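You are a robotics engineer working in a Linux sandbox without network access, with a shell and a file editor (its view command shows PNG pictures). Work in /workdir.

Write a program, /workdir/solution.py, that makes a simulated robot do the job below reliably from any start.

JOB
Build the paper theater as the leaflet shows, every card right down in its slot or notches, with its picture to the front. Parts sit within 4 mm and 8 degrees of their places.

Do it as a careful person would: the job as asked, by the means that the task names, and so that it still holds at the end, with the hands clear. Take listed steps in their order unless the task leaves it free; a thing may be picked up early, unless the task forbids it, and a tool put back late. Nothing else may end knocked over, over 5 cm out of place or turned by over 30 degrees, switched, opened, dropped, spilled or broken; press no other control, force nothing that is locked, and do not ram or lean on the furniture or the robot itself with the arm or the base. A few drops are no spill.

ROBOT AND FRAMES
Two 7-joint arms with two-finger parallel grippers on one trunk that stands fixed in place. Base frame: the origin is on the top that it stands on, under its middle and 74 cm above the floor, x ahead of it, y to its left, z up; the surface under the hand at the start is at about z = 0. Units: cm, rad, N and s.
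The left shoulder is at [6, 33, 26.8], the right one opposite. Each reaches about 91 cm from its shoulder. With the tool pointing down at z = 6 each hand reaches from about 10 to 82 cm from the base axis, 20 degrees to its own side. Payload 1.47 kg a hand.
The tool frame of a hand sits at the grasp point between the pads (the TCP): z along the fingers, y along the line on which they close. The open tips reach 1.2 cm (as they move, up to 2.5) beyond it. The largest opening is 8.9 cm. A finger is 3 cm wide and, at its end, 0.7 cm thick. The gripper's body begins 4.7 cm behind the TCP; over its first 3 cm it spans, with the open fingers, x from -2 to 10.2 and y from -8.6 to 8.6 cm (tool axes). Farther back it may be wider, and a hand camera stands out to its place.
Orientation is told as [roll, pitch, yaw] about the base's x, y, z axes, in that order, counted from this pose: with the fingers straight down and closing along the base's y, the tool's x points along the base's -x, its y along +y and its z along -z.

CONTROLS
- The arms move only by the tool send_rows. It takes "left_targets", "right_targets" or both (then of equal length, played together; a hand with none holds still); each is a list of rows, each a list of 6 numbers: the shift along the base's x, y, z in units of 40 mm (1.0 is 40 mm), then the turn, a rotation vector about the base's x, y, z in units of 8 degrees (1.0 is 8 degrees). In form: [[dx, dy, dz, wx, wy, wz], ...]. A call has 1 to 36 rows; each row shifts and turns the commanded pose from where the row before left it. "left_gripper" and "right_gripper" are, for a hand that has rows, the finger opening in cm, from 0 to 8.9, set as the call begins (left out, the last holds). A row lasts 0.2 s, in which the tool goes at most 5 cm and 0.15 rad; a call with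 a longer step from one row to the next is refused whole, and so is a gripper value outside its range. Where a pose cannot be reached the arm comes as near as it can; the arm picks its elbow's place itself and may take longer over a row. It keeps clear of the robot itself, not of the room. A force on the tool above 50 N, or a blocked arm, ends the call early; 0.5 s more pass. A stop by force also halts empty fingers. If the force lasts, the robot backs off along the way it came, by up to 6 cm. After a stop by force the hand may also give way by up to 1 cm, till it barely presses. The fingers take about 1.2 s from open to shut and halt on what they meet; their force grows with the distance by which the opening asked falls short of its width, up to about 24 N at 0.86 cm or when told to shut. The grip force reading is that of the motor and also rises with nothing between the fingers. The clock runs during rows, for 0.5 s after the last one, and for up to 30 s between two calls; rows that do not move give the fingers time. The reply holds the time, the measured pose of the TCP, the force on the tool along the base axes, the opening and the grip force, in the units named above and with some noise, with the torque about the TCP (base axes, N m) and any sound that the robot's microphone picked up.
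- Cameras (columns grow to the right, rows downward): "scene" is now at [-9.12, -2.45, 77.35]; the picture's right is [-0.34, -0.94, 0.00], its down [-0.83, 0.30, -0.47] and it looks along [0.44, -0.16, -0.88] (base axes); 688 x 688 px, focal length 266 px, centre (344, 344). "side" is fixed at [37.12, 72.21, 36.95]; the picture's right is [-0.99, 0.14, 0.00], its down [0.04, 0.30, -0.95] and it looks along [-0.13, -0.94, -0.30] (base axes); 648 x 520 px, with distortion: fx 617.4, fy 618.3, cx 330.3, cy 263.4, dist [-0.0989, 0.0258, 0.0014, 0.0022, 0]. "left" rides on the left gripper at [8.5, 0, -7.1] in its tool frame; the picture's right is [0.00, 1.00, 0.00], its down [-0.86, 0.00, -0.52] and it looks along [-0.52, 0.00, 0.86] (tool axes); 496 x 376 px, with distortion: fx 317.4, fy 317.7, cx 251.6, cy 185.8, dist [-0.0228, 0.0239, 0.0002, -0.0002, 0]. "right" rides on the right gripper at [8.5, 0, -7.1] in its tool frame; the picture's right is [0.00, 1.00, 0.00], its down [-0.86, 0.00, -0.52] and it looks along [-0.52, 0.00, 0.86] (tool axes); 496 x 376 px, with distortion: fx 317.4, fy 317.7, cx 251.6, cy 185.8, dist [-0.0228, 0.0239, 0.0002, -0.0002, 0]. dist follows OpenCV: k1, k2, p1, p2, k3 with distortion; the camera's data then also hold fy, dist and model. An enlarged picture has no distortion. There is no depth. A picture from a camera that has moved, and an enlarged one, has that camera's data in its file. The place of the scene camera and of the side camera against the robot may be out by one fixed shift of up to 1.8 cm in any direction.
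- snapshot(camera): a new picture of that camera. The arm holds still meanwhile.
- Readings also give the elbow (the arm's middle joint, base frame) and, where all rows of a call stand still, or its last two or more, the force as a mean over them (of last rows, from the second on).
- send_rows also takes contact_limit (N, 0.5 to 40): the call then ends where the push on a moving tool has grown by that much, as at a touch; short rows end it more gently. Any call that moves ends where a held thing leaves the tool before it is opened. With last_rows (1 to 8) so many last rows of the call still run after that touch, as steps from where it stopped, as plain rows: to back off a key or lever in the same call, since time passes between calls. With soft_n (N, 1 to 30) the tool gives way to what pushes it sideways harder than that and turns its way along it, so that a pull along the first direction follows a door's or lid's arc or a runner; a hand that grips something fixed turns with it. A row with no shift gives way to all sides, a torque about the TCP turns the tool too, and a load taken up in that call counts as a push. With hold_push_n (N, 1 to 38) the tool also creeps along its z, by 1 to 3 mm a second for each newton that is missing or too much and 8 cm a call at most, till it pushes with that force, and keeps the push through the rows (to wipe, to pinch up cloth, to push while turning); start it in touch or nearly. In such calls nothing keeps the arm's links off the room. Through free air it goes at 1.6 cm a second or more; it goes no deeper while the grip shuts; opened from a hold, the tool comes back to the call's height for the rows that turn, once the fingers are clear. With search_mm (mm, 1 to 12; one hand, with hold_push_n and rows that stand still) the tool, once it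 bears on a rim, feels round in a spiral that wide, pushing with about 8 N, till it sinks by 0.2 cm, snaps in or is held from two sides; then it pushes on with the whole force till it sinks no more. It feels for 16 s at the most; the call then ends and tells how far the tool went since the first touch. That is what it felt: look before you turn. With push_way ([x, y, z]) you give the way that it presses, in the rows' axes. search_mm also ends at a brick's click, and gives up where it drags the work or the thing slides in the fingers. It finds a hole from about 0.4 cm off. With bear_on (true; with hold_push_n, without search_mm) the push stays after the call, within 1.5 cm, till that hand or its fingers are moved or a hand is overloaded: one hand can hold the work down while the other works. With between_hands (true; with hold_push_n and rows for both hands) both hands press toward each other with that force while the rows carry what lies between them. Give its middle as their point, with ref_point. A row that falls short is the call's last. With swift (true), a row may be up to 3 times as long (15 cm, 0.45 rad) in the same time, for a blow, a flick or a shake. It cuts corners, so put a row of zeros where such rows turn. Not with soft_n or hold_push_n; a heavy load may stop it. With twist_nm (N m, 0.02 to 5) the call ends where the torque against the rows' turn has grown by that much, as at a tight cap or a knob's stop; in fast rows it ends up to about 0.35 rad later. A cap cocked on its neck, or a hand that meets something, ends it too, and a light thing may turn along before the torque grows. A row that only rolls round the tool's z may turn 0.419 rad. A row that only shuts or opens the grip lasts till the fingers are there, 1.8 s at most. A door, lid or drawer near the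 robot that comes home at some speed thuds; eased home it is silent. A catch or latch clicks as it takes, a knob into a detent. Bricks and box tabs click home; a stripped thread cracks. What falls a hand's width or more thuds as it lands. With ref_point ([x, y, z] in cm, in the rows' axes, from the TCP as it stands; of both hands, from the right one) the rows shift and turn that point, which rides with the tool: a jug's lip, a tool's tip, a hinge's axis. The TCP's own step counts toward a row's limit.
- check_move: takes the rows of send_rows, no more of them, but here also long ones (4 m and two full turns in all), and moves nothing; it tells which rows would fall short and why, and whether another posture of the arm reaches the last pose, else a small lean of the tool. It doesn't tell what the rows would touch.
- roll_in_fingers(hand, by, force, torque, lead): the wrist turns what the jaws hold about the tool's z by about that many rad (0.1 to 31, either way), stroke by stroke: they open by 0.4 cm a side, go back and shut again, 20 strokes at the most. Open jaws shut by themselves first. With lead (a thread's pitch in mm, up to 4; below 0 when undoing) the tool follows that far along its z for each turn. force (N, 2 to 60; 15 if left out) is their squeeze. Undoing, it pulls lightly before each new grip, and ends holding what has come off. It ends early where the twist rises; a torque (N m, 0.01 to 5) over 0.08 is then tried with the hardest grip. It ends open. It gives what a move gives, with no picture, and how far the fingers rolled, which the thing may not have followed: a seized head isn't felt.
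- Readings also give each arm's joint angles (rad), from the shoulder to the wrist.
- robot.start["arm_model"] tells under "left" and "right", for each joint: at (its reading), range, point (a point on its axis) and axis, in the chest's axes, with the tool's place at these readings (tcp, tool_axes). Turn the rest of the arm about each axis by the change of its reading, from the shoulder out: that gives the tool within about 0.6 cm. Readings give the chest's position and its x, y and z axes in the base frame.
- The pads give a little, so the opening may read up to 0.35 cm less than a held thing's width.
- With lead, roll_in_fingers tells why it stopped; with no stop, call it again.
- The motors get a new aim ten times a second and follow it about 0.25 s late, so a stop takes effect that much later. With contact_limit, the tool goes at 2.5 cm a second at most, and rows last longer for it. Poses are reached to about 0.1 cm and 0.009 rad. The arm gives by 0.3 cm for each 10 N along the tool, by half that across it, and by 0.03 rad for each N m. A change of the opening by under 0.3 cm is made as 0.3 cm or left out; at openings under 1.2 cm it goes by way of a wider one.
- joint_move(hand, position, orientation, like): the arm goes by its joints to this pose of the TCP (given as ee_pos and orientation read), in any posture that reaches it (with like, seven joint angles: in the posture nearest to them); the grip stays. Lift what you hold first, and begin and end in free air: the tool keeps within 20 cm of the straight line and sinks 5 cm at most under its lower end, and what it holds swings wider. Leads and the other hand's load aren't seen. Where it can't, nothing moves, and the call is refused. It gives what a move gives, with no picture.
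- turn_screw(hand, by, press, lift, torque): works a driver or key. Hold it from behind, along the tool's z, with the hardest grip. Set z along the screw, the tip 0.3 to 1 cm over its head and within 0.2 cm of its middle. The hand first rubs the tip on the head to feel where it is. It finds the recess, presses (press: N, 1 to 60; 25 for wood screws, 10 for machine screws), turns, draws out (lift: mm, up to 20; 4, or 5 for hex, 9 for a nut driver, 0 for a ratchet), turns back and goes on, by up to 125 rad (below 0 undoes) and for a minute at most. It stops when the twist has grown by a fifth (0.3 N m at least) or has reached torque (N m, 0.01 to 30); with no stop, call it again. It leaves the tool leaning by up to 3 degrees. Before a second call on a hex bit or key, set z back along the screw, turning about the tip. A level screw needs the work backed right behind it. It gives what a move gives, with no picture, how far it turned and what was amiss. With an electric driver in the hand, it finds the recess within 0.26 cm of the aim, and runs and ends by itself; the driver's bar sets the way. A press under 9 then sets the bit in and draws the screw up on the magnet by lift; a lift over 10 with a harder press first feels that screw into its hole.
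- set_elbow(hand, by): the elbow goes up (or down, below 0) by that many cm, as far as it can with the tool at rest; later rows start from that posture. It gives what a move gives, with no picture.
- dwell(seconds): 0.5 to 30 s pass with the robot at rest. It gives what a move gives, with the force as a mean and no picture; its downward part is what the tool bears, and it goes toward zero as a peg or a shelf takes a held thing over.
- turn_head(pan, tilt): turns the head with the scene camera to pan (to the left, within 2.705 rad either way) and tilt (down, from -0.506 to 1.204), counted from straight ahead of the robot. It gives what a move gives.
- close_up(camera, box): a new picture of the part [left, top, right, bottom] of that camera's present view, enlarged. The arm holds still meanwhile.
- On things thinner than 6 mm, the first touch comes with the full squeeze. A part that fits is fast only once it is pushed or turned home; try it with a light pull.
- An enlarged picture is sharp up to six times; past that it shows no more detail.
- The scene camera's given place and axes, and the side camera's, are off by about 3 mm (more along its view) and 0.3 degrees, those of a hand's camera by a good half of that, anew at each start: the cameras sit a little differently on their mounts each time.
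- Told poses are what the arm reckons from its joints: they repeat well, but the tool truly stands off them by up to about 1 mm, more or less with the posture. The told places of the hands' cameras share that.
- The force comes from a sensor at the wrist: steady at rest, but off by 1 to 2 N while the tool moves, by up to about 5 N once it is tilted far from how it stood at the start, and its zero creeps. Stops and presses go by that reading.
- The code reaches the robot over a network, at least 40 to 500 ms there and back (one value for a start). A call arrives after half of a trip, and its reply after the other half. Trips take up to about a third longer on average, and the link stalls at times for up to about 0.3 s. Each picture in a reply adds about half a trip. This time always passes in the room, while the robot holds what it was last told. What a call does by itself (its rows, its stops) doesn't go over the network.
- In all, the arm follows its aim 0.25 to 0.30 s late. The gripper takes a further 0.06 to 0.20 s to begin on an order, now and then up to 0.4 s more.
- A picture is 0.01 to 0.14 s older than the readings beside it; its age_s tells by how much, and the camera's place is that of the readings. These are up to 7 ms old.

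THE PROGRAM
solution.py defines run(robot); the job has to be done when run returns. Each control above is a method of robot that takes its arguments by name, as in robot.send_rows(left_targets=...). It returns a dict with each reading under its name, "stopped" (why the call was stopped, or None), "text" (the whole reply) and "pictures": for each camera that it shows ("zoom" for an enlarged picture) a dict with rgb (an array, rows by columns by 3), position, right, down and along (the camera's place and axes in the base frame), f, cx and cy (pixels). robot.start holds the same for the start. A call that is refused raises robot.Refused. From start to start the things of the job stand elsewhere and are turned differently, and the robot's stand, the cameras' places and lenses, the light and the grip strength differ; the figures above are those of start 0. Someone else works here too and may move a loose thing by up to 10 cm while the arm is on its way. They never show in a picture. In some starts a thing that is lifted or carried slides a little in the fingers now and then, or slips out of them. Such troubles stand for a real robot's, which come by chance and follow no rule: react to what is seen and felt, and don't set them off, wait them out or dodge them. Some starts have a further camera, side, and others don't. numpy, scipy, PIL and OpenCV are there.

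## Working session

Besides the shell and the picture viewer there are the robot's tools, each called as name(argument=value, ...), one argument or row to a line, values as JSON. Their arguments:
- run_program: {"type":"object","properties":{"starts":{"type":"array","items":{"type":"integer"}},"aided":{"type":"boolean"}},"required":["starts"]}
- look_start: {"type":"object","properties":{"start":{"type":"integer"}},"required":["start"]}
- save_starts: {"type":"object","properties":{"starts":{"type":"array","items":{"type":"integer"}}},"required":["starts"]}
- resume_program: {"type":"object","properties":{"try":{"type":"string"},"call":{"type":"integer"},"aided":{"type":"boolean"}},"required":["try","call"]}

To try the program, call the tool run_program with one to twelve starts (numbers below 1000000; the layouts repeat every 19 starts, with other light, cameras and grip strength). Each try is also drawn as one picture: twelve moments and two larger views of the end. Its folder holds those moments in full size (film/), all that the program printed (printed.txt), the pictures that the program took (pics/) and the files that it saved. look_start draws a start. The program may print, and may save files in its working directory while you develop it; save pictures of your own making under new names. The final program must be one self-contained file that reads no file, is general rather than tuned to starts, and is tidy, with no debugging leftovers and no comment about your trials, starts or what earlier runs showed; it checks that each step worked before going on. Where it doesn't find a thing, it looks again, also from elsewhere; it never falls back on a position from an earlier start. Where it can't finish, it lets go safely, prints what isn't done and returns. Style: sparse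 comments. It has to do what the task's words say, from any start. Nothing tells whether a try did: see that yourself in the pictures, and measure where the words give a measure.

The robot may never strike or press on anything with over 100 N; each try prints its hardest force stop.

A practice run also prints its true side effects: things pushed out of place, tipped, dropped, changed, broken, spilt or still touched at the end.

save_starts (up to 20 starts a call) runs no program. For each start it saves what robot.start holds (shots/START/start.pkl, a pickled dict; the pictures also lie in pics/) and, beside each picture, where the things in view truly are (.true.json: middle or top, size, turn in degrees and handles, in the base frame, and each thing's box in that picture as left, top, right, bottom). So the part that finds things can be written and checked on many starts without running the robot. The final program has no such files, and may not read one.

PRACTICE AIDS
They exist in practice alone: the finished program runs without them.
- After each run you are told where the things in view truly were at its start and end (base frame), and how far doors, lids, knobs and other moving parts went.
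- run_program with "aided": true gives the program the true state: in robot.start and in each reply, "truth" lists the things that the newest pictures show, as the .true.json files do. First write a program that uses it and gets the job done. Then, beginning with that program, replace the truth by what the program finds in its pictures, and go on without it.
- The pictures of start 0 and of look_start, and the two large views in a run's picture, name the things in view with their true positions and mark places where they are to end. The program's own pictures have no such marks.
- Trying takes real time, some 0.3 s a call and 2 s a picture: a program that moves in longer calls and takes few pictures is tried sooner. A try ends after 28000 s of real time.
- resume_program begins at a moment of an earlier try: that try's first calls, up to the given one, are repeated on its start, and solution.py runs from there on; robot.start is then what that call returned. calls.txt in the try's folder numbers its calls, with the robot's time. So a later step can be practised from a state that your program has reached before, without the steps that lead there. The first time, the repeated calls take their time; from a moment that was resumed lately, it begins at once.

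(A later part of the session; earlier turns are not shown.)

```bash
cd /workdir && cat src/b_arm.py src/d_rig.py
```

```text
# ---------------------------------------------------------------- the arms

TOOL_DOWN = np.diag([-1.0, 1, -1, 1])
TIP = 2.45

# Spheres (link, x, y, z, radius) round the right arm stretched upward, from its shoulder.
LINK_SPHERES = np.array([
    (0, 0, 0, -23, 5.5), (0, 0, 0, -17, 4.8), (0, 0, 0, -11, 4.8), (1, 0, 0, -5, 4.8), (1, 0, 0, 0, 5.3),
    (2, 0, 7, 0, 4.8), (2, 0, 7, 5.5, 4.6), (2, 0, 6.5, 11, 4.6), (2, 0, 0, 12, 4.8), (2, 0, 0, 17, 4.6),
    (3, 0, 0, 22, 4.8), (3, 2, 2, 26, 5), (3, 5.2, 2, 29.3, 5.2),
    (4, 5.2, -6.5, 29.3, 4.8), (4, -2.5, -6, 36.5, 4.8), (4, -2.5, 0, 37, 4.8), (4, -2.5, 0, 42.5, 4.6),
    (4, -2.5, 0, 48, 4.4), (5, -2.5, -1, 53, 4.2), (5, -2.5, -4, 58.5, 3.8), (5, -2.5, -3.5, 63.5, 4.2),
    (6, -2.5, 2, 63.5, 4.2), (6, -6.5, 1, 63.5, 4.2), (6, -10.1, 0, 62, 4.2), (6, -10.1, 0, 68, 4.2)])
HAND_SPHERES = np.array([
    (0, 0, -16, 4.3), (0, 2, -12, 3.6), (0, -2, -12, 3.6), (0, 2.6, -7, 3.1), (0, -2.6, -7, 3.1),
    (0, 4.5, -4.2, 1.6), (0, -4.5, -4.2, 1.6), (0, 0, -2.5, 2.7), (0, 0, 0.8, 2),
    (9.3, 0, -8.2, 2.2), (6, 0, -10.8, 1.5), (-4.4, 0, -10, 2.5)])
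MAST_SPHERES = np.array([(0, 0, 3.5, 5.5), (0, 0, 10.5, 3.5), (4, 0, 10.5, 2.4), (6, 1.2, 10.5, 1.5),
                         (6, -1.2, 10.5, 1.5), (-12, 0, 78, 9)]
                        + [(3.2 - 0.29 * z, 0, z, 2.8) for z in range(15, 72, 4)])


def other_hand(hand):
    return HANDS[1 - HANDS.index(hand)]


def hand_boxes(opening):
    """Boxes (x, x, y, y, z, z) round the gripper, in the tool frame."""
    gap = opening / 2
    sided = [(1.55, 0, 0.72, -1.6, TIP), (0.8, 0.7, 1.4, -1.9, 1.55), (1.4, 0.3, 1.7, -2.2, -1.6),
             (0.9, 1.2, 2.3, -2.8, -2.1), (1.4, 0.3, 2.0, -4.7, -2.2), (0.9, 1.8, 3.0, -4.2, -2.8),
             (0.65, 2.8, 5.25, -6, -3.45)]
    boxes = [(-x, x, *sorted((side * (gap + inner), side * (gap + outer))), back, front)
             for x, inner, outer, back, front in sided for side in (-1, 1)]
    return np.array(boxes + [(-2.2, 2.2, -5.1, 5.1, -5.7, -4.7), (-2.7, 2.7, -5.1, 5.1, -10, -5.7),
                             (-3.7, 3.7, -4.9, 4.9, -19, -10),
                             (-5.8, -3, -2, 2, -11.9, -8.2), (7.6, 11, -1.3, 1.3, -9.9, -6.5),
                             (3, 9, -0.6, 0.6, -12.8, -9)])


def knuckles(opening):
    return np.array([(0, side * (opening / 2 + 5.25), -4.7) for side in (-1, 1)])


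def box_distance(boxes, points):
    """The least distance from any of the points to any of the boxes; below 0 inside."""
    out = np.maximum(boxes[:, 0::2] - points[:, None], points[:, None] - boxes[:, 1::2])
    return (norm(np.maximum(out, 0)) + np.minimum(out.max(-1), 0)).min(initial=99.0)


def sphere_gap(a, b):
    """For each posture, the least gap between two sets of spheres (x, y, z, radius)."""
    p, q = a[..., :3], b[..., :3]
    distance = np.sqrt(np.abs((p * p).sum(-1)[..., None] + (q * q).sum(-1)[..., None, :] - 2 * p @ q.swapaxes(-1, -2)))
    return (distance - a[..., :, None, 3] - b[..., None, :, 3]).min((-1, -2))


class Kinematics:
    """One arm's joints, for many postures at a time."""

    def __init__(self, name, start):
        model = start["arm_model"][name]
        chest = shift(*start["chest position"])
        chest[:3, :3] = np.array(start["chest axes"]).T
        self.side = 1 if name == "left" else -1
        self.low, self.high = np.array(model["range"]).T
        points, axes, undo = [], [], chest
        for point, axis, angle in zip(np.array(model["point"]), np.array(model["axis"]), model["at"]):
            axis = axis / norm(axis)
            points.append(apply(undo, point))
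            axes.append(undo[:3, :3] @ axis)
            undo = undo @ shift(*point) @ turn(*(-angle * axis)) @ shift(*-point)
        self.points, self.axes = np.array(points), np.array(axes)
        self.skews = np.cross(np.eye(3), self.axes[:, None])
        tool = shift(*model["tcp"]) @ turn(*rotvec(np.array(model["tool_axes"]).T))
        self.tool = undo @ tool
        self.links = np.r_[LINK_SPHERES[:, 0].astype(int), [7] * len(HAND_SPHERES)]
        self.centres = np.vstack([self.points[0] + LINK_SPHERES[:, 1:4] * (1, -self.side, 1),
                                  apply(self.tool, HAND_SPHERES[:, :3])])
        self.radii = np.r_[LINK_SPHERES[:, 4], HAND_SPHERES[:, 3]]

    def frames(self, q):
        sin, cos = np.sin(q)[..., None, None], np.cos(q)[..., None, None]
        steps = np.tile(np.eye(4), (len(q), 7, 1, 1))
        steps[..., :3, :3] += sin * self.skews + (1 - cos) * (self.skews @ self.skews)
        steps[..., :3, 3] = self.points - (steps[..., :3, :3] @ self.points[..., None])[..., 0]
        frames = [np.tile(np.eye(4), (len(q), 1, 1))]
        for joint in range(7):
            frames.append(frames[-1] @ steps[:, joint])
        return np.stack(frames, 1)

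    def tool_poses(self, q):
        return self.frames(q)[:, 7] @ self.tool

    def spheres(self, q):
        frames = self.frames(q)[:, self.links]
        centres = (frames[..., :3, :3] @ self.centres[..., None])[..., 0] + frames[..., :3, 3]
        return np.concatenate([centres, np.broadcast_to(self.radii[:, None], (*centres.shape[:2], 1))], -1)

    def solve(self, q, pose, rounds, free=False):
        """Least-motion postures for a tool pose, which of them reach it, and how nimble they are."""
        for _ in range(rounds + 1):
            frames = self.frames(q)
            tool = frames[:, 7] @ self.tool
            error = np.hstack([(pose[:3, 3] - tool[:, :3, 3]) / 30,
                               rotvec(pose[:3, :3] @ tool[:, :3, :3].transpose(0, 2, 1))])
            axes = (frames[:, :7, :3, :3] @ self.axes[..., None])[..., 0]
            points = (frames[:, :7, :3, :3] @ self.points[..., None])[..., 0] + frames[:, :7, :3, 3]
            jacobian = np.concatenate([np.cross(axes, tool[:, None, :3, 3] - points) / 30, axes], -1)
            square = jacobian.transpose(0, 2, 1) @ jacobian
            step = (jacobian @ np.linalg.solve(square + 1e-3 * np.eye(6), error[..., None]))[..., 0]
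            q = q + step * np.minimum(1, 0.6 / (np.abs(step).max(1, keepdims=True) + 1e-9))
            if free:
                q[:, 0::2] = wrap(q[:, 0::2])
            q = np.clip(q, self.low + 0.02, self.high - 0.02)
        return q, norm(error) < 0.003, np.sqrt(np.abs(np.linalg.eigvalsh(square)[:, 0]))

    def seeds(self, pose):
        reach = pose[:3, 3] - 25 * pose[:3, 2] - self.points[0]
        bearing = -self.side * math.atan2(reach[1], reach[0])
        usual = [(wrap(bearing + swing), lean, -swing, 2.2, twist, 1.2)
                 for swing in np.linspace(-1.6, 1.6, 9) for lean, twist in ((-0.6, -0.3 * swing), (0.3, 0))]
        return np.array([(*seed, roll) for seed in usual for roll in (-1.5, 1.5)])

    def joint_room(self, q):
        return np.minimum(q - self.low, self.high - q).min(-1)


def short_of(value, wanted):
    return np.maximum(wanted - value, 0)


Station = namedtuple("Station", "cost low posture")
Landing = namedtuple("Landing", "cost berth release station")
Plan = namedtuple("Plan", "cost hand hold pick landing")
CRUISE = 19.5
WALL = 62
TOO_COSTLY = 40
DETOUR = 9
DEEPEST_TOUCH = -0.25
PARKED = np.array([-1.25, -0.55, 0, 1.95, 0, 1.74, 0])
RELEASE_OPENING = 0.8
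WIDE_OPEN = 8.8


def by_cost(option):
    return option.cost


def pick_opening(card):
    """Wide enough for a card that leans in its holder."""
    return 0.95 + 0.07 * card.height


def holding(grip, flip):
    """The card's pose in the frame of a tool that has this grip."""
    return inverse(shift(grip.u, 0, grip.z) @ turn(y=grip.lean) @ turn(z=flip) @ TOOL_DOWN @ shift(z=-TIP))


class Planner:
    """Chooses hands, grips and postures that keep clear of the robot and of what stands about."""

    def __init__(self, start, base, cards):
        self.arms = {hand: Kinematics(hand, start) for hand in HANDS}
        self.base, self.cards = base, cards
        self.random = np.random.default_rng(0)
        self.fixed = {hand: np.vstack([MAST_SPHERES, self.arms[other_hand(hand)].spheres(PARKED[None])[0] + (0, 0, 0, 2.2)])
                      for hand in HANDS}

    def leaflet_gap(self, spheres):
        """The leaflet leans back from somewhere behind the base."""
        base = self.base
        foot = 43.0
        if base.pose is not None:
            foot = max(foot, base.pose[0, 3] + np.abs(base.pose[0, :2]) @ base.half_size + 1)
        x, z, radius = spheres[..., 0], spheres[..., 2], spheres[..., 3]
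        return (np.maximum(0.81 * (foot - x) + 0.59 * z, z - 27) - radius).min(-1)

    def gaps(self, hand, q, carried=None, terrain=None):
        """The gaps of the arm and its load to the robot itself, to the room and to the table."""
        arm = self.arms[hand]
        spheres, links = arm.spheres(q), arm.links
        if carried is not None:
            tools = arm.tool_poses(q)
            load = carried @ tools[:, :3, :3].transpose(0, 2, 1) + tools[:, None, :3, 3]
            spheres = np.concatenate([spheres, np.pad(load, ((0, 0), (0, 0), (0, 1)))], 1)
            links = np.r_[links, [7] * len(carried)]
        body = np.minimum.reduce([sphere_gap(spheres[:, links >= 5], spheres[:, links <= 2]) - 1.3,
                                  sphere_gap(spheres[:, links == 7], spheres[:, (links == 3) | (links == 4)]),
                                  sphere_gap(spheres[:, links >= 2], self.fixed[hand])])
        bottoms, wrist = spheres[..., 2] - spheres[..., 3], (links >= 3) & (links <= 6)
        if terrain:
            room = (bottoms - terrain.around(spheres))[:, wrist].min(1)
        else:
            room = np.minimum(self.leaflet_gap(spheres), bottoms[:, wrist].min(1) - 15)
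        return body, np.minimum(room, (WALL - spheres[..., 0] - spheres[..., 3]).min(1)), bottoms[:, links == 7].min(1)

    def lacks(self, hand, paths, carried):
        """How much the three gaps fall short along paths of postures."""
        q = np.linspace(paths[:, :-1], paths[:, 1:], 12, axis=2)
        gaps = np.transpose(self.gaps(hand, q.reshape(-1, 7), carried))
        return short_of(gaps, (2, 1, 18)).reshape(len(paths), -1, 3)

    def detour(self, hand, straight, carried, allowed):
        """Bends a path by random changes of its inner postures, till it is clear."""
        arm, paths = self.arms[hand], straight[None]
        for spread in [0.5, 0.25, 0.1] + [1.2, 1.2, 0.6, 0.3, 0.15, 0.1] * 8:
            tries = paths[self.random.integers(len(paths), size=60)] if spread < 1 else np.tile(straight, (120, 1, 1))
            changes = self.random.normal(size=(len(tries), 2, 7)) + 1.5 * self.random.normal(size=(len(tries), 1, 7))
            changes *= self.random.random((len(tries), 1, 7)) < 0.5
            tries[:, 1:3] += spread * changes * (0.3, 0.5, 0.5, 0.5, 0.6, 0.6, 1.2)
            paths = np.vstack([paths, np.clip(tries, arm.low + 0.03, arm.high - 0.03)])
            lack = self.lacks(hand, paths, carried)
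            costs = 4 * lack.sum(2).mean(1) + 2 * lack.max(1).sum(1) + norm(np.diff(paths, axis=1)).sum(1)
            order = np.argsort(costs + 3 * (lack > allowed).any((1, 2)))
            paths = paths[order[:8]]
            if spread == 0.1 and (lack[order[0]] <= allowed).all():
                break
        return paths[0]

    def route(self, hand, start, goal, carried):
        """Postures through which the arm swings to a goal, clear of the robot and above all that stands about."""
        path = np.linspace(start, goal, 4)
        lack = self.lacks(hand, path[None], carried)[0]
        allowed = np.maximum(lack[0], lack[-1]) + 0.5
        path = path[[0, -1]] if (lack < np.minimum(allowed, (2, 9, 9))).all() else self.detour(hand, path, carried, allowed)
        for a, b in zip(path, path[1:]):
            first, middle, last = self.arms[hand].tool_poses(np.linspace(a, b, 3))[:, :3, 3]
            yield from np.linspace(a, b, 2 + int(math.sqrt(norm(middle - (first + last) / 2) / 16)))[1:]

    def station(self, hand, low, rise=0.0, terrain=None, onward=(), carried=None):
        """The best posture from which the tool goes straight down to a pose, and on through others."""
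        arm = self.arms[hand]
        lowest, reached, _ = arm.solve(arm.seeds(low), low, 18, free=True)
        cost = np.zeros(reached.sum())
        for poses in (onward, [shift(z=height) @ low for height in np.linspace(0, rise, 1 + math.ceil(rise / 5))]):
            q = lowest[reached]
            for pose in poses:
                if not (cost < 99).any():
                    return Station(99, low, None)
                q, there, nimble = arm.solve(q, pose, 3)
                body, room, _ = self.gaps(hand, q, carried, terrain)
                cost = np.maximum(cost, 99 * (~there | (body < 0) | (np.abs(q[:, 4]) > 2))
                                  + 0.6 * short_of(body, 4) ** 2 + 0.6 * short_of(room, 2) ** 2
                                  + 150 * short_of(arm.joint_room(q), 0.25) ** 2 + 200 * short_of(nimble, 0.2) ** 2
                                  + 0.15 * (q[:, 2] ** 2 + q[:, 4] ** 2))
        return Station(cost.min(), low, q[cost.argmin()])

    def best_station(self, hand, poses):
        station = min((self.station(hand, pose) for pose in poses), key=by_cost)
        if station.cost > TOO_COSTLY:
            raise OutOfReach(f"the {hand} hand does not reach a place to look from")
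        return station

    def show_stations(self, hand, load):
        """Stations in front of the boards at which either face of a held card is turned to the head camera."""
        side = self.arms[hand].side
        place = shift(15, 9 * side, 29) @ turn(z=deg(20) * side) @ turn(y=deg(30)) @ shift(z=short_of(11.5, load[:, 2].max()))
        stations = [self.station(hand, place @ turn(z=yaw) @ TOOL_DOWN) for yaw in (np.pi / 2, -np.pi / 2)]
        return [station for station in stations if station.cost < TOO_COSTLY]

    def view_station(self, hand, target, bearing):
        """A station from which a hand's camera looks at a point, slanting down along about this bearing."""
        best = Station(8, None, None)
        for cost, swerve, slant in ((0, 0, 15), (1, 25, 15), (1, -25, 15), (1.5, 0, 0), (3, 40, 10), (3, -40, 10)):
            pose = shift(*target) @ turn(z=bearing + deg(swerve)) @ turn(y=-deg(slant)) @ TOOL_DOWN @ shift(4.5, 0, -22.5)
            if cost < best.cost and pose[0, 3] > 6:
                station = self.station(hand, shift(z=short_of(pose[2, 3], CRUISE + 2)) @ pose, carried=knuckles(WIDE_OPEN))
                best = min(best, station._replace(cost=station.cost + cost), key=by_cost)
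        return best

    def card_gap(self, tool, opening, skip):
        """The gap of the gripper to the standing cards on its way down to a pose."""
        points = np.vstack([apply(card.berth.pose, card.points) for card in self.cards if card.berth and card is not skip])
        points = points[norm(points[:, :2] - tool[:2, 3]) < 20]
        boxes = hand_boxes(opening)
        return min(box_distance(boxes, apply(inverse(shift(z=up) @ tool), points))
                   for up in (0, 1, 2.5, 5, 8)) - HALF_THICK

    def card_station(self, card, hand, hold, pose, opening, wanted_gap, limit=TOO_COSTLY):
        """The station above the tool's pose for a card's pose; hold is the card's pose in the tool frame."""
        tool = pose @ inverse(hold)
        crowding = 20 * short_of(self.card_gap(tool, opening, card), wanted_gap) ** 2
        if crowding > limit:
            return Station(99, tool, None)
        station = self.station(hand, tool, max(CRUISE - pose[2, 3], 9))
        return station._replace(cost=station.cost + crowding)

    def landing(self, card, hand, hold, seats, rests, limit=TOO_COSTLY):
        """The best berth for a card held so: a seat, or else a rest in a holder, where it can be taken anew."""
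        best = Landing(limit, None, None, None)
        choices = ([(0, seat, release) for seat in seats for release in card.releases]
                   + [(DETOUR, rest, np.eye(4)) for rest in rests])
        for cost, berth, release in choices:
            pose = berth.pose @ release
            lowest = min(apply(pose @ inverse(hold), corners(box))[:, 2].min() for box in hand_boxes(RELEASE_OPENING))
            gap = self.card_gap(pose @ inverse(hold), RELEASE_OPENING, card)
            if cost < best.cost and lowest > berth.board.top + 0.05 and gap > DEEPEST_TOUCH:
                station = self.card_station(card, hand, hold, pose, RELEASE_OPENING, 0.3, best.cost - cost)
                best = min(best, Landing(cost + station.cost + release[2, 3], berth, release, station), key=by_cost)
        return best

    def press_plan(self, card, joints):
        """The hand, the card's pose in its frame and the station for pressing on a card's highest point."""
        options = []
        for hand in HANDS:
            for yaw in np.radians([0, 90, 180, 270]):
                hold = inverse(shift(card.crown, 0, card.height) @ turn(z=yaw) @ TOOL_DOWN @ shift(z=-TIP))
                station = self.card_station(card, hand, hold, card.berth.pose, 0, 0.5)
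                if station.cost < TOO_COSTLY:
                    options.append((station.cost + 0.3 * norm(station.posture - joints[hand]), hand, hold, station))
        if not options:
            raise Trouble("no hand reaches the card's top")
        return min(options, key=lambda option: option[0])[1:]

    def plan(self, card, failed):
        """The best way to take a card from its holder; ways like those that have failed count as worse."""
        places = [card.berth.pose[:3, 3], self.base.pose[:3, 3]]
        rests = [rest for rest in card.rests[::2] if rest.board is not card.berth.board]
        options = []
        for hand in HANDS:
            far = sum(short_of(55, norm(place - self.arms[hand].points[0])) for place in places)
            for grip in card.grips:
                for flip in (0, np.pi):
                    hold = holding(grip, flip)
                    doubt = sum(2 + 6 * np.allclose(plan.hold, hold) for plan in failed if plan.hand == hand)
                    camera_above = hold[0, 2] > -0.1
                    if camera_above:
                        options.append((0.03 * far + grip.cost + doubt, hand, hold))
        best = Plan(TOO_COSTLY, *[None] * 4)
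        for cost, hand, hold in sorted(options, key=lambda option: option[0]):
            if cost + 0.3 >= best.cost:
                break
            pick = self.card_station(card, hand, hold, card.berth.pose, pick_opening(card), 0.5, best.cost - cost)
            cost += pick.cost
            if cost < best.cost:
                landing = self.landing(card, hand, hold, card.seats, rests, best.cost - cost)
                if landing.berth:
                    best = Plan(cost + landing.cost, hand, hold, pick, landing)
        if best.hand is None:
            raise Trouble("no hand reaches both the card and its place")
        return best


# ---------------------------------------------------------------- the robot's controls

ROW_UNIT = np.repeat([4, deg(8)], 3)
ROW_GRAIN = np.repeat([0.01, 0.002], 3)


class Rig:
    """The robot's controls and readings in terms of poses."""

    def __init__(self, robot):
        self.robot = robot
        self.state = dict(robot.start)
        self.aim = {hand: self.tool(hand) for hand in HANDS}
        self.head = None

    def call(self, control, **arguments):
        try:
            reply = getattr(self.robot, control)(**arguments)
        except self.robot.Refused as refusal:
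            raise Trouble(f"{control} was refused: {refusal}") from refusal
        self.state.update(reply)
        return reply

    def tool(self, hand):
        pose = shift(*self.state[f"{hand}_ee_pos"])
        pose[:3, :3] = Rotation.from_euler("xyz", self.state[f"{hand}_orientation"]).as_matrix()
        return pose @ TOOL_DOWN

    def joints(self, hand):
        return np.array(self.state[f"{hand}_joint angles"])

    def opening(self, hand):
        return self.state[f"{hand}_opening"]

    def rows(self, hand, rows, **options):
        """Sends rows; tells whether all of them were played."""
        options = {name: value for name, value in options.items() if value is not None}
        for first in range(0, len(rows), 36):
            options[f"{hand}_targets"] = np.asarray(rows[first:first + 36], float).tolist()
            if self.call("send_rows", **options)["stopped"]:
                return False
        return True

    def steps(self, hand, poses, pace):
        """Rows that go straight from pose to pose, so many cm each, and the poses that they pass."""
        rows, passed = [], [self.aim[hand]]
        for end in poses:
            start = passed[-1]
            way, twist = end[:3, 3] - start[:3, 3], rotvec(end @ inverse(start))
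            count = max(1, math.ceil(norm(way) / pace), math.ceil(norm(twist) / min(0.12, 0.06 * pace)))
            path = np.round(np.linspace(0, np.r_[way, twist], count + 1) / ROW_GRAIN) * ROW_GRAIN
            rows.extend(np.diff(path, axis=0) / ROW_UNIT)
            passed += [shift(*start[:3, 3]) @ nudge(move) @ shift(*-start[:3, 3]) @ start for move in path[1:]]
        return rows, passed

    def settle(self, hand, aim):
        """Notes where the arm now aims, which its readings show only roughly; tells whether it is there."""
        there = are_close(aim, self.tool(hand), 0.6, 0.025)
        self.aim[hand] = aim if there else self.tool(hand)
        return there

    def line(self, hand, poses, pace=2.5, limit=None, rest=0):
        """Goes through poses; tells whether it got through without a touch."""
        rows, passed = self.steps(hand, poses, pace)
        if not self.rows(hand, rows + [np.zeros(6)] * rest, contact_limit=limit):
            tool = self.tool(hand)
            nearest = min(passed, key=lambda pose: norm((pose - tool)[:3, 3]) + 20 * norm(rotvec(inverse(pose) @ tool)))
            self.settle(hand, shift(z=tool[2, 3] - nearest[2, 3]) @ nearest)
            return False
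        if not self.settle(hand, passed[-1]):
            raise OutOfReach(f"the {hand} arm fell short")
        return True

    def wipe(self, hand, poses, push):
        """Goes through poses while bearing down."""
        rows, _ = self.steps(hand, poses, 0.6)
        self.rows(hand, [np.zeros(6)] * 4 + rows + [np.zeros(6)], hold_push_n=push, push_way=[0, 0, -1])
        self.aim[hand] = self.tool(hand)

    def rise(self, hand, by, pace=2.5):
        """Lifts the tool as far as it will go."""
        with contextlib.suppress(OutOfReach):
            self.line(hand, [shift(z=by) @ self.aim[hand]], pace)

    def fingers(self, hand, opening):
        self.rows(hand, [np.zeros(6)] * 3, **{f"{hand}_gripper": opening})

    def pause(self, hand):
        self.rows(hand, [np.zeros(6)])

    def swing(self, hand, pose, posture):
        """Goes by the joints; tells whether it got there unhindered."""
        angles = Rotation.from_matrix((pose @ TOOL_DOWN)[:3, :3]).as_euler("xyz")
        reply = self.call("joint_move", hand=hand, position=pose[:3, 3].tolist(), orientation=angles.tolist(),
                          like=posture.tolist())
        return self.settle(hand, pose) and not reply["stopped"]

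    def felt_a_drop(self):
        return "left the tool" in (self.state.get("stopped") or "")

    def snapshot(self, camera):
        return View(self.call("snapshot", camera=camera)["pictures"][camera])

    def face_the_table(self):
        self.call("turn_head", pan=0.0, tilt=1.0)
        self.head = self.snapshot("scene")

    def close_up(self, points):
        """An enlarged scene picture that takes in some points."""
        pixels = self.head.project(points)
        size = np.array(self.head.rgb.shape[1::-1])
        half = np.clip(np.ptp(pixels, axis=0).max() / 2, size.min() / 12, size.min() / 2)
        middle = np.clip((pixels.min(0) + pixels.max(0)) / 2, half, size - half)
        box = np.round(np.r_[middle - half, middle + half]).astype(int).tolist()
        return View(self.call("close_up", camera="scene", box=box)["pictures"]["zoom"])
```

```bash
cd /workdir && cat src/c_vision2.py
```

```text
# ---------------------------------------------------------------- finding a fallen card

SLOT_KIND, HIDING_KIND = 4, 5
CELL = 0.35
IN_PLANE = np.array([1, 0.1, 1, 0.1, 1, 0.1])
GRID = np.array([144, 144, 60])


def sight_lines(view):
    """Unit vectors along every second pixel's line of sight."""
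    rows, columns = np.mgrid[:view.rgb.shape[0]:2, :view.rgb.shape[1]:2]
    flat = (np.stack([columns, rows], -1) - view.centre) / view.focal
    flat = cv2.undistortPoints(flat.reshape(-1, 1, 2), np.eye(3), np.array(view.lens, float)).reshape(flat.shape)
    lines = np.insert(flat, 2, 1, axis=-1) @ view.pose[:3, :3].T
    return (lines / norm(lines)[..., None]).astype(np.float32)


def over_slots(board, local, half_width):
    return np.any([(np.abs(local[..., 0] - u) < half + half_width - MOUTH) & (np.abs(local[..., 1] - v) < half_width)
                   for u, v, half in board.slots], 0)


def known_hits(eye, lines, boards, cards, spheres):
    """For the table (kind 0), each board (1 to 3) and all else that is known: how far lines of sight go to it."""
    yield 0, -eye[2] / np.minimum(lines[..., 2], -1e-3)
    for kind, board in enumerate(boards, 1):
        local, origin = lines @ board.pose[:3, :3] + 1e-9, apply(inverse(board.pose), eye)
        box = np.array([(-board.half_size[0], -board.half_size[1], 0), (*board.half_size, board.top)])
        ends = (box - origin)[:, None, None] / local
        near, far = ends.min(0).max(-1), ends.max(0).min(-1)
        reach = np.where(near < far, near, np.inf)
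        yield kind, reach
        yield SLOT_KIND, np.where(over_slots(board, origin + near[..., None] * local, MOUTH), reach - 0.01, np.inf)
    for card in cards:
        local, origin = lines @ card.berth.pose[:3, :3] + 1e-9, apply(inverse(card.berth.pose), eye)
        widened = cv2.dilate(np.pad(card.mask, 5), np.ones((5, 5)))
        for side in np.linspace(-1, 1, 5) * (0.25 + 0.02 * card.height):
            reach = (side - origin[1]) / local[..., 1]
            pixels = ((origin + reach[..., None] * local)[..., ::2] * 10 + (105, 5)).astype(np.float32)
            yield HIDING_KIND, np.where(cv2.remap(widened, pixels, None, cv2.INTER_NEAREST) & (reach > 0), reach, np.inf)
    for *centre, radius in spheres[norm(spheres[:, :3] - eye) > spheres[:, 3] + 3]:
        along = lines @ (centre - eye)
        inside = radius ** 2 + along ** 2 - norm(centre - eye) ** 2
        yield HIDING_KIND, np.where((inside > 0) & (along > 0), along - np.sqrt(np.abs(inside)), np.inf)


def grown(mask, size):
    return cv2.dilate(mask.astype(np.uint8), np.ones((size, size))) > 0


class Sighting:
    """A view compared with the known scene, at half its resolution."""

    def __init__(self, view, boards, cards, spheres, middle):
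        self.view, eye, lines = view, view.pose[:3, 3], sight_lines(view)
        self.depth = np.where(view.clear[::2, ::2], np.inf, 0).astype(np.float32)
        self.kinds = np.full(self.depth.shape, HIDING_KIND, np.uint8)
        for kind, reach in known_hits(eye, lines, boards, cards, spheres):
            self.kinds[reach < self.depth] = kind
            self.depth = np.minimum(self.depth, reach, dtype=np.float32)
        colours = np.log(cv2.GaussianBlur(view.rgb, (0, 0), 0.8) + 8)
        self.strange = self.strangeness(colours[::2, ::2], norm((eye + lines * self.depth[..., None] - middle)[..., :2]) < 26)
        slope = np.hypot(*(norm(cv2.Sobel(colours, -1, *way)) for way in ((1, 0), (0, 1)))) / 8
        slope = cv2.dilate(slope, np.ones((5, 5)))[::2, ::2]
        self.plain = (cv2.morphologyEx(self.kinds, cv2.MORPH_GRADIENT, np.ones((3, 3))) == 0) & (self.kinds < SLOT_KIND)
        self.edgy = np.tanh((slope - 1.5 * np.median(slope) - 0.02) / 0.06) * ~grown(~self.plain, 3)

    def strangeness(self, colours, near):
        """From -1 where the table's, a board's or a slot's own colour shows to 1 where it does not; 0 if unknown."""
        shade = colours.mean(-1)
        tint = colours - shade[..., None]
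        strange, judged = np.ones(shade.shape, np.float32), np.zeros(shade.shape, bool)
        for kind in range(SLOT_KIND):
            region = self.kinds == kind
            sample = near & ~grown(~region, 3)
            if sample.sum() < 80:
                continue
            light = shade - np.median(shade[sample])
            terms = np.stack([np.ones_like(light), np.clip(light, -1.2, 0.3)], -1)
            off = norm(tint - np.median(tint[sample], axis=0))
            for _ in range(3):
                alike = sample & (off < 2.5 * np.median(off[sample]))
                usual = np.linalg.solve(terms[alike].T @ terms[alike] + np.diag([0, 3.0]), terms[alike].T @ tint[alike])
                off = norm(tint - terms @ usual)
            odd = np.clip(off / (1.6 * np.median(off[sample]) + 0.015 + 0.05 * short_of(light, -0.3)) - 1.8, -1, 1)
            odd = np.maximum(odd, np.clip((np.abs(light) - 0.6) / 0.3, -1, 0.3 if kind else -1))
            around = grown(region, 5)
            if kind:
                slots = around & (self.kinds == SLOT_KIND)
                odd[slots] = np.clip((cv2.erode(light, np.ones((3, 3))) + 0.45) / 0.2, -1, 1)[slots]
                region |= slots
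            strange[around] = np.minimum(strange, odd)[around]
            judged |= region
        rims = grown(self.kinds == 0, 3) & grown((self.kinds > 0) & (self.kinds < SLOT_KIND), 3)
        return np.where(rims, np.minimum(strange, 0), strange) * judged

    def shows_things_at(self, points):
        things = grown(~grown(self.strange < 0.3, 3), 7)
        return self.at(points, things)[1] > 0

    def at(self, points, *maps):
        """Which of a grid of points are in front of the known scene, and the maps' values there."""
        pixels = (self.view.project(points) / 2).astype(np.float32)
        depth, *values = (cv2.remap(np.float32(one), pixels, None, cv2.INTER_NEAREST) for one in (self.depth, *maps))
        return norm(points - self.view.pose[:3, 3]) < depth + 0.4, *values


def spread_over(points, count):
    return points[np.linspace(0, len(points) - 1, count).astype(int)]


class Hunt:
    """The search for a card round a place: its sightings vote in a grid for what is inside, outside and on it."""

    def __init__(self, card, middle, boards, overview):
        self.card, self.middle, self.boards, self.sightings = card, middle, boards, []
        self.centre = card.centre
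        self.corner = np.r_[np.subtract(middle[:2], GRID[:2] * CELL / 2), -2 * CELL]
        self.cells = (np.indices(GRID, np.float32).reshape(3, -1, GRID[2]).transpose(1, 2, 0) + 0.5) * CELL + self.corner
        self.votes = np.zeros((3, *self.cells.shape[:2]), np.float32)
        self.free = ~overview.shows_things_at(self.cells)
        self.solid = self.cells[..., 2] < -CELL / 2
        for board in boards:
            local = apply(inverse(board.pose), self.cells)
            self.solid |= ((np.abs(local[..., :2]) < np.subtract(board.half_size, 0.3)).all(-1)
                           & (local[..., 2] < board.top - 0.3) & ~over_slots(board, local, 0.55))
        rim, outward = outline_samples(card.loops, 0.2)
        ring = upright(rim + 0.6 * outward)
        ring = ring[norm(ring[:, None] - upright(rim)).min(1) > 0.5]
        self.probes = np.vstack([spread_over(points, 60) for points in (card.inside, ring, upright(rim))]) - self.centre

    def add(self, sighting):
        self.sightings.append(sighting)
        strange = sighting.strange
        if self.card.is_like_wood:
            strange = np.where((sighting.kinds > 0) & (sighting.kinds < SLOT_KIND), np.maximum(strange, 0.15 * strange), strange)
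        in_sight, strange, edgy = sighting.at(self.cells, strange, sighting.edgy)
        self.votes += (in_sight & self.free) * np.array([strange, -np.maximum(strange, 0) - 0.7 * np.maximum(edgy, 0), edgy])

    def guesses(self, random, count):
        """Poses of the card's middle: anyhow where the votes are, flat on any top, and along the slots."""
        poses = np.tile(np.eye(4), (3, count, 1, 1))
        anyhow, flat, slotted = poses
        inside = (self.votes[0] * ~self.solid).reshape(GRID)
        weights = np.maximum(inside - np.maximum(uniform_filter(inside, 21), 0), 0.01).ravel().astype(float) ** 3
        a, b, c = self.cells.reshape(-1, 3)[random.choice(len(weights), (3, count), p=weights / weights.sum())]
        normal = np.cross(b - a, c - a) + random.normal(size=(count, 3))
        across = np.cross(normal, random.normal(size=(count, 3)))
        for column, axis in enumerate((across, normal, np.cross(across, normal))):
            anyhow[:, :3, column] = axis / norm(axis)[:, None]
        anyhow[:, :3, 3] = a - (anyhow[:, :3, :3] @ self.probes[random.integers(60, size=count), :, None])[..., 0]
        angles = np.stack([random.choice([-1, 1], count) * np.pi / 2, random.uniform(-np.pi, np.pi, count)], 1)
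        flat[:, :3, :3] = Rotation.from_euler("xz", angles).as_matrix()
        flat[:, :3, 3] = anyhow[:, :3, 3]
        flat[count // 2:, :2, 3] = self.corner[:2] + CELL * GRID[:2] * random.uniform(0.15, 0.85, (count - count // 2, 2))
        flat[:, 2, 3] = top_under(self.boards, flat[:, :3, 3]) + HALF_THICK
        slots = np.array([board.pose @ shift(u, v, board.top - 1.4) for board in self.boards for u, v, _ in board.slots])
        angles = np.stack([random.uniform(-np.pi, np.pi, count) * random.integers(2, size=count),
                           random.integers(2, size=count) * np.pi], 1)
        slotted[:, :3, :3] = Rotation.from_euler("yz", angles).as_matrix()
        slotted[:, 0, 3] = random.uniform(-9, 9, count)
        slotted[:, 2, 3] = -(slotted[:, 2, :3] @ self.probes[120:].T).min(1)
        slotted[:] = slots[random.integers(len(slots), size=count)] @ slotted
        return poses

    def scores(self, votes, poses):
        poses = (shift(*-self.corner) @ poses).astype(np.float32) / CELL
        cells = poses[:, :3, :3] @ np.float32(self.probes.T) + poses[:, :3, 3:]
        x, y, z = (np.clip(cells[:, axis].astype(np.int32), 0, GRID[axis] - 1) for axis in range(3))
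        return votes[np.repeat([0, 1, 2], 60), x, y, z].sum(1) / 60

    def candidates(self):
        """The best guesses of each sort climb the votes by random steps; yields those that end unlike each other."""
        random = np.random.default_rng(len(self.sightings))
        sharp = self.votes / len(self.sightings)
        sharp[0] -= 2 * self.solid + 0.008 * norm(self.cells[..., :2] - self.middle[:2])
        sharp = np.pad(sharp.reshape(3, *GRID)[:, 1:-1, 1:-1, :-1], ((0, 0), (1, 1), (1, 1), (0, 1)), constant_values=-0.3)
        soft = gaussian_filter(sharp, (0, 0.9, 0.9, 0.9))
        arms = np.sqrt(np.sum(self.probes ** 2, 1).mean() - np.mean(self.probes ** 2, 0)) + 0.5
        for poses, freedom in zip(self.guesses(random, 50000), (np.ones(6), IN_PLANE, IN_PLANE)):
            scores = np.concatenate([self.scores(soft, part) for part in np.array_split(poses, 12)])
            for votes, kept, rounds, step in ((soft, 2000, 20, 0.7), (soft, 400, 40, 0.4), (sharp, 80, 100, 0.2)):
                poses = poses[self.unlike(poses, scores, kept, 0.6 + step)]
                scores = self.scores(votes, poses)
                for _ in range(rounds):
                    moves = random.normal(size=(len(poses), 6)) * random.integers(2, size=(len(poses), 6)) * step * freedom
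                    steps = np.tile(np.eye(4), (len(poses), 1, 1))
                    steps[:, :3, :3], steps[:, :3, 3] = Rotation.from_rotvec(moves[:, 3:] / arms).as_matrix(), moves[:, :3]
                    tried = poses @ steps
                    new = self.scores(votes, tried)
                    poses[new > scores], scores = tried[new > scores], np.maximum(new, scores)
            for best in {*self.unlike(poses, scores, 6, 0.8), *self.unlike(poses, scores, 10, 3)}:
                yield poses[best] @ shift(*-self.centre), scores[best]

    def unlike(self, poses, scores, count, apart):
        """The best poses, without those that are close to a better one."""
        order = np.argsort(-scores)[:4 * count + 200]
        marks = (poses[order, :3] @ np.insert(self.probes[120::15], 3, 1, axis=1).T).reshape(len(order), -1)
        pairs = KDTree(marks).query_pairs(2 * apart, output_type="ndarray")
        return np.delete(order, pairs.max(1))[:count]

    def fitted(self, pose, prior):
        """Fits the card's edges in all the sightings at once."""
        middle = CARD_PLANE @ shift(self.centre[0], self.centre[2])
        plane, total = pose @ middle, np.zeros(6)
        for reach in (0.7, 0.5, 0.35, 0.25, 0.18):
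            rows, offs, shown, telling = [np.zeros((0, 6))], [[]], [np.zeros(0, bool)], [[]]
            for sighting in self.sightings:
                eye = sighting.view.eye(plane)
                edges = card_edges(self.card, sighting.view.eye(plane @ inverse(middle) @ CARD_PLANE))
                edges = edges._replace(points=edges.points - (self.centre[0], self.centre[2], 0))
                edges = chosen(edges, sighting.at(apply(plane, edges.points[None]))[0][0])
                if abs(eye[2]) > 0.2 * norm(eye) and len(edges.points):
                    seen, off, shows = nearest_edges(sighting.view, plane, edges, None, reach)
                    lever = levers(seen, eye)
                    rows.append(lever / norm(lever[:, :3])[:, None])
                    offs.append(off / norm(lever[:, :3]))
                    shown.append(shows)
                    near_face = seen.points[:, 2] * eye[2] > 0
                    telling.append(near_face * sighting.at(apply(plane, seen.points[None]), sighting.plain)[1][0] if len(off) else [])
            rows, offs, shown = np.vstack(rows), np.concatenate(offs), np.concatenate(shown)
            move = robust_solve(rows[shown], offs[shown], 0.3 * reach, prior, total)
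            total += move
            plane = plane @ nudge(move)
        telling = np.concatenate(telling)
        good = telling @ (shown & (np.abs(offs - rows @ move) < 0.09))
        return Fit(plane @ inverse(middle), good / (telling.sum() + 25), good)

    def fits(self):
        """The candidates, fitted freely and, where they lie low, flat on what is under them, with their ranks."""
        for guess, score in self.candidates():
            pose, quality, _ = self.fitted(guess, (0.5, 0.5, 0.5, 0.1, 0.1, 0.1))
            yield quality + score / 3, pose
            centre, normal = apply(pose, self.centre), pose[:3, 1] * np.sign(pose[2, 1])
            level = top_under(self.boards, centre) + HALF_THICK
            if normal[2] > 0.85 and abs(centre[2] - level) < 1.2:
                righting = np.cross(normal, (0, 0, 1)) / np.sinc(math.acos(min(normal[2], 1)) / np.pi)
                flat = shift(*centre[:2], level) @ turn(*righting) @ shift(*-centre) @ pose
                pose, quality, _ = self.fitted(flat, (0.5, 0.5, 1e-4, 1e-5, 1e-5, 0.1))
                if top_under(self.boards, apply(pose, self.card.inside)).max() < level:
                    yield quality + score / 3 + 0.08, pose

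    def unsteadiness(self, pose, props):
        """From 0 to 1, by how far the card's middle lies outside of the places where something bears it."""
        points = apply(pose, self.card.points)
        borne = np.minimum(points[:, 2] - top_under(self.boards, points), props.query(points)[0] - 0.2) < 0.55
        if not borne.any():
            return 1
        hull = cv2.convexHull(np.float32(points[borne, :2]))
        return np.clip(-cv2.pointPolygonTest(hull, apply(pose, self.centre)[:2].tolist(), True) - 0.8, 0, 1)

    def verdict(self, standing, doubted):
        """The likeliest pose, its rank and its lead; an unsteady pose, or one that came to nothing, ranks lower."""
        props = KDTree(np.vstack([(0, 0, 0)] + [apply(card.berth.pose, card.points) for card in standing]))
        ranked = [(rank - 0.25 * self.unsteadiness(pose, props) - 0.08 * sum(self.card.mismatch(pose, other) < 0.3 for other in doubted), pose)
                  for rank, pose in self.fits()]
        rank, pose = max(ranked, key=lambda item: item[0])
        rival = max([other_rank for other_rank, other in ranked if self.card.mismatch(pose, other) > 1.5], default=0)
        return pose, rank, rank - rival


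def top_under(boards, points):
    """The height of the board or table under points."""
    return np.max([board.top * (np.abs(apply(inverse(board.pose), points)[..., :2]) < board.half_size).all(-1)
                   for board in boards], 0)
```

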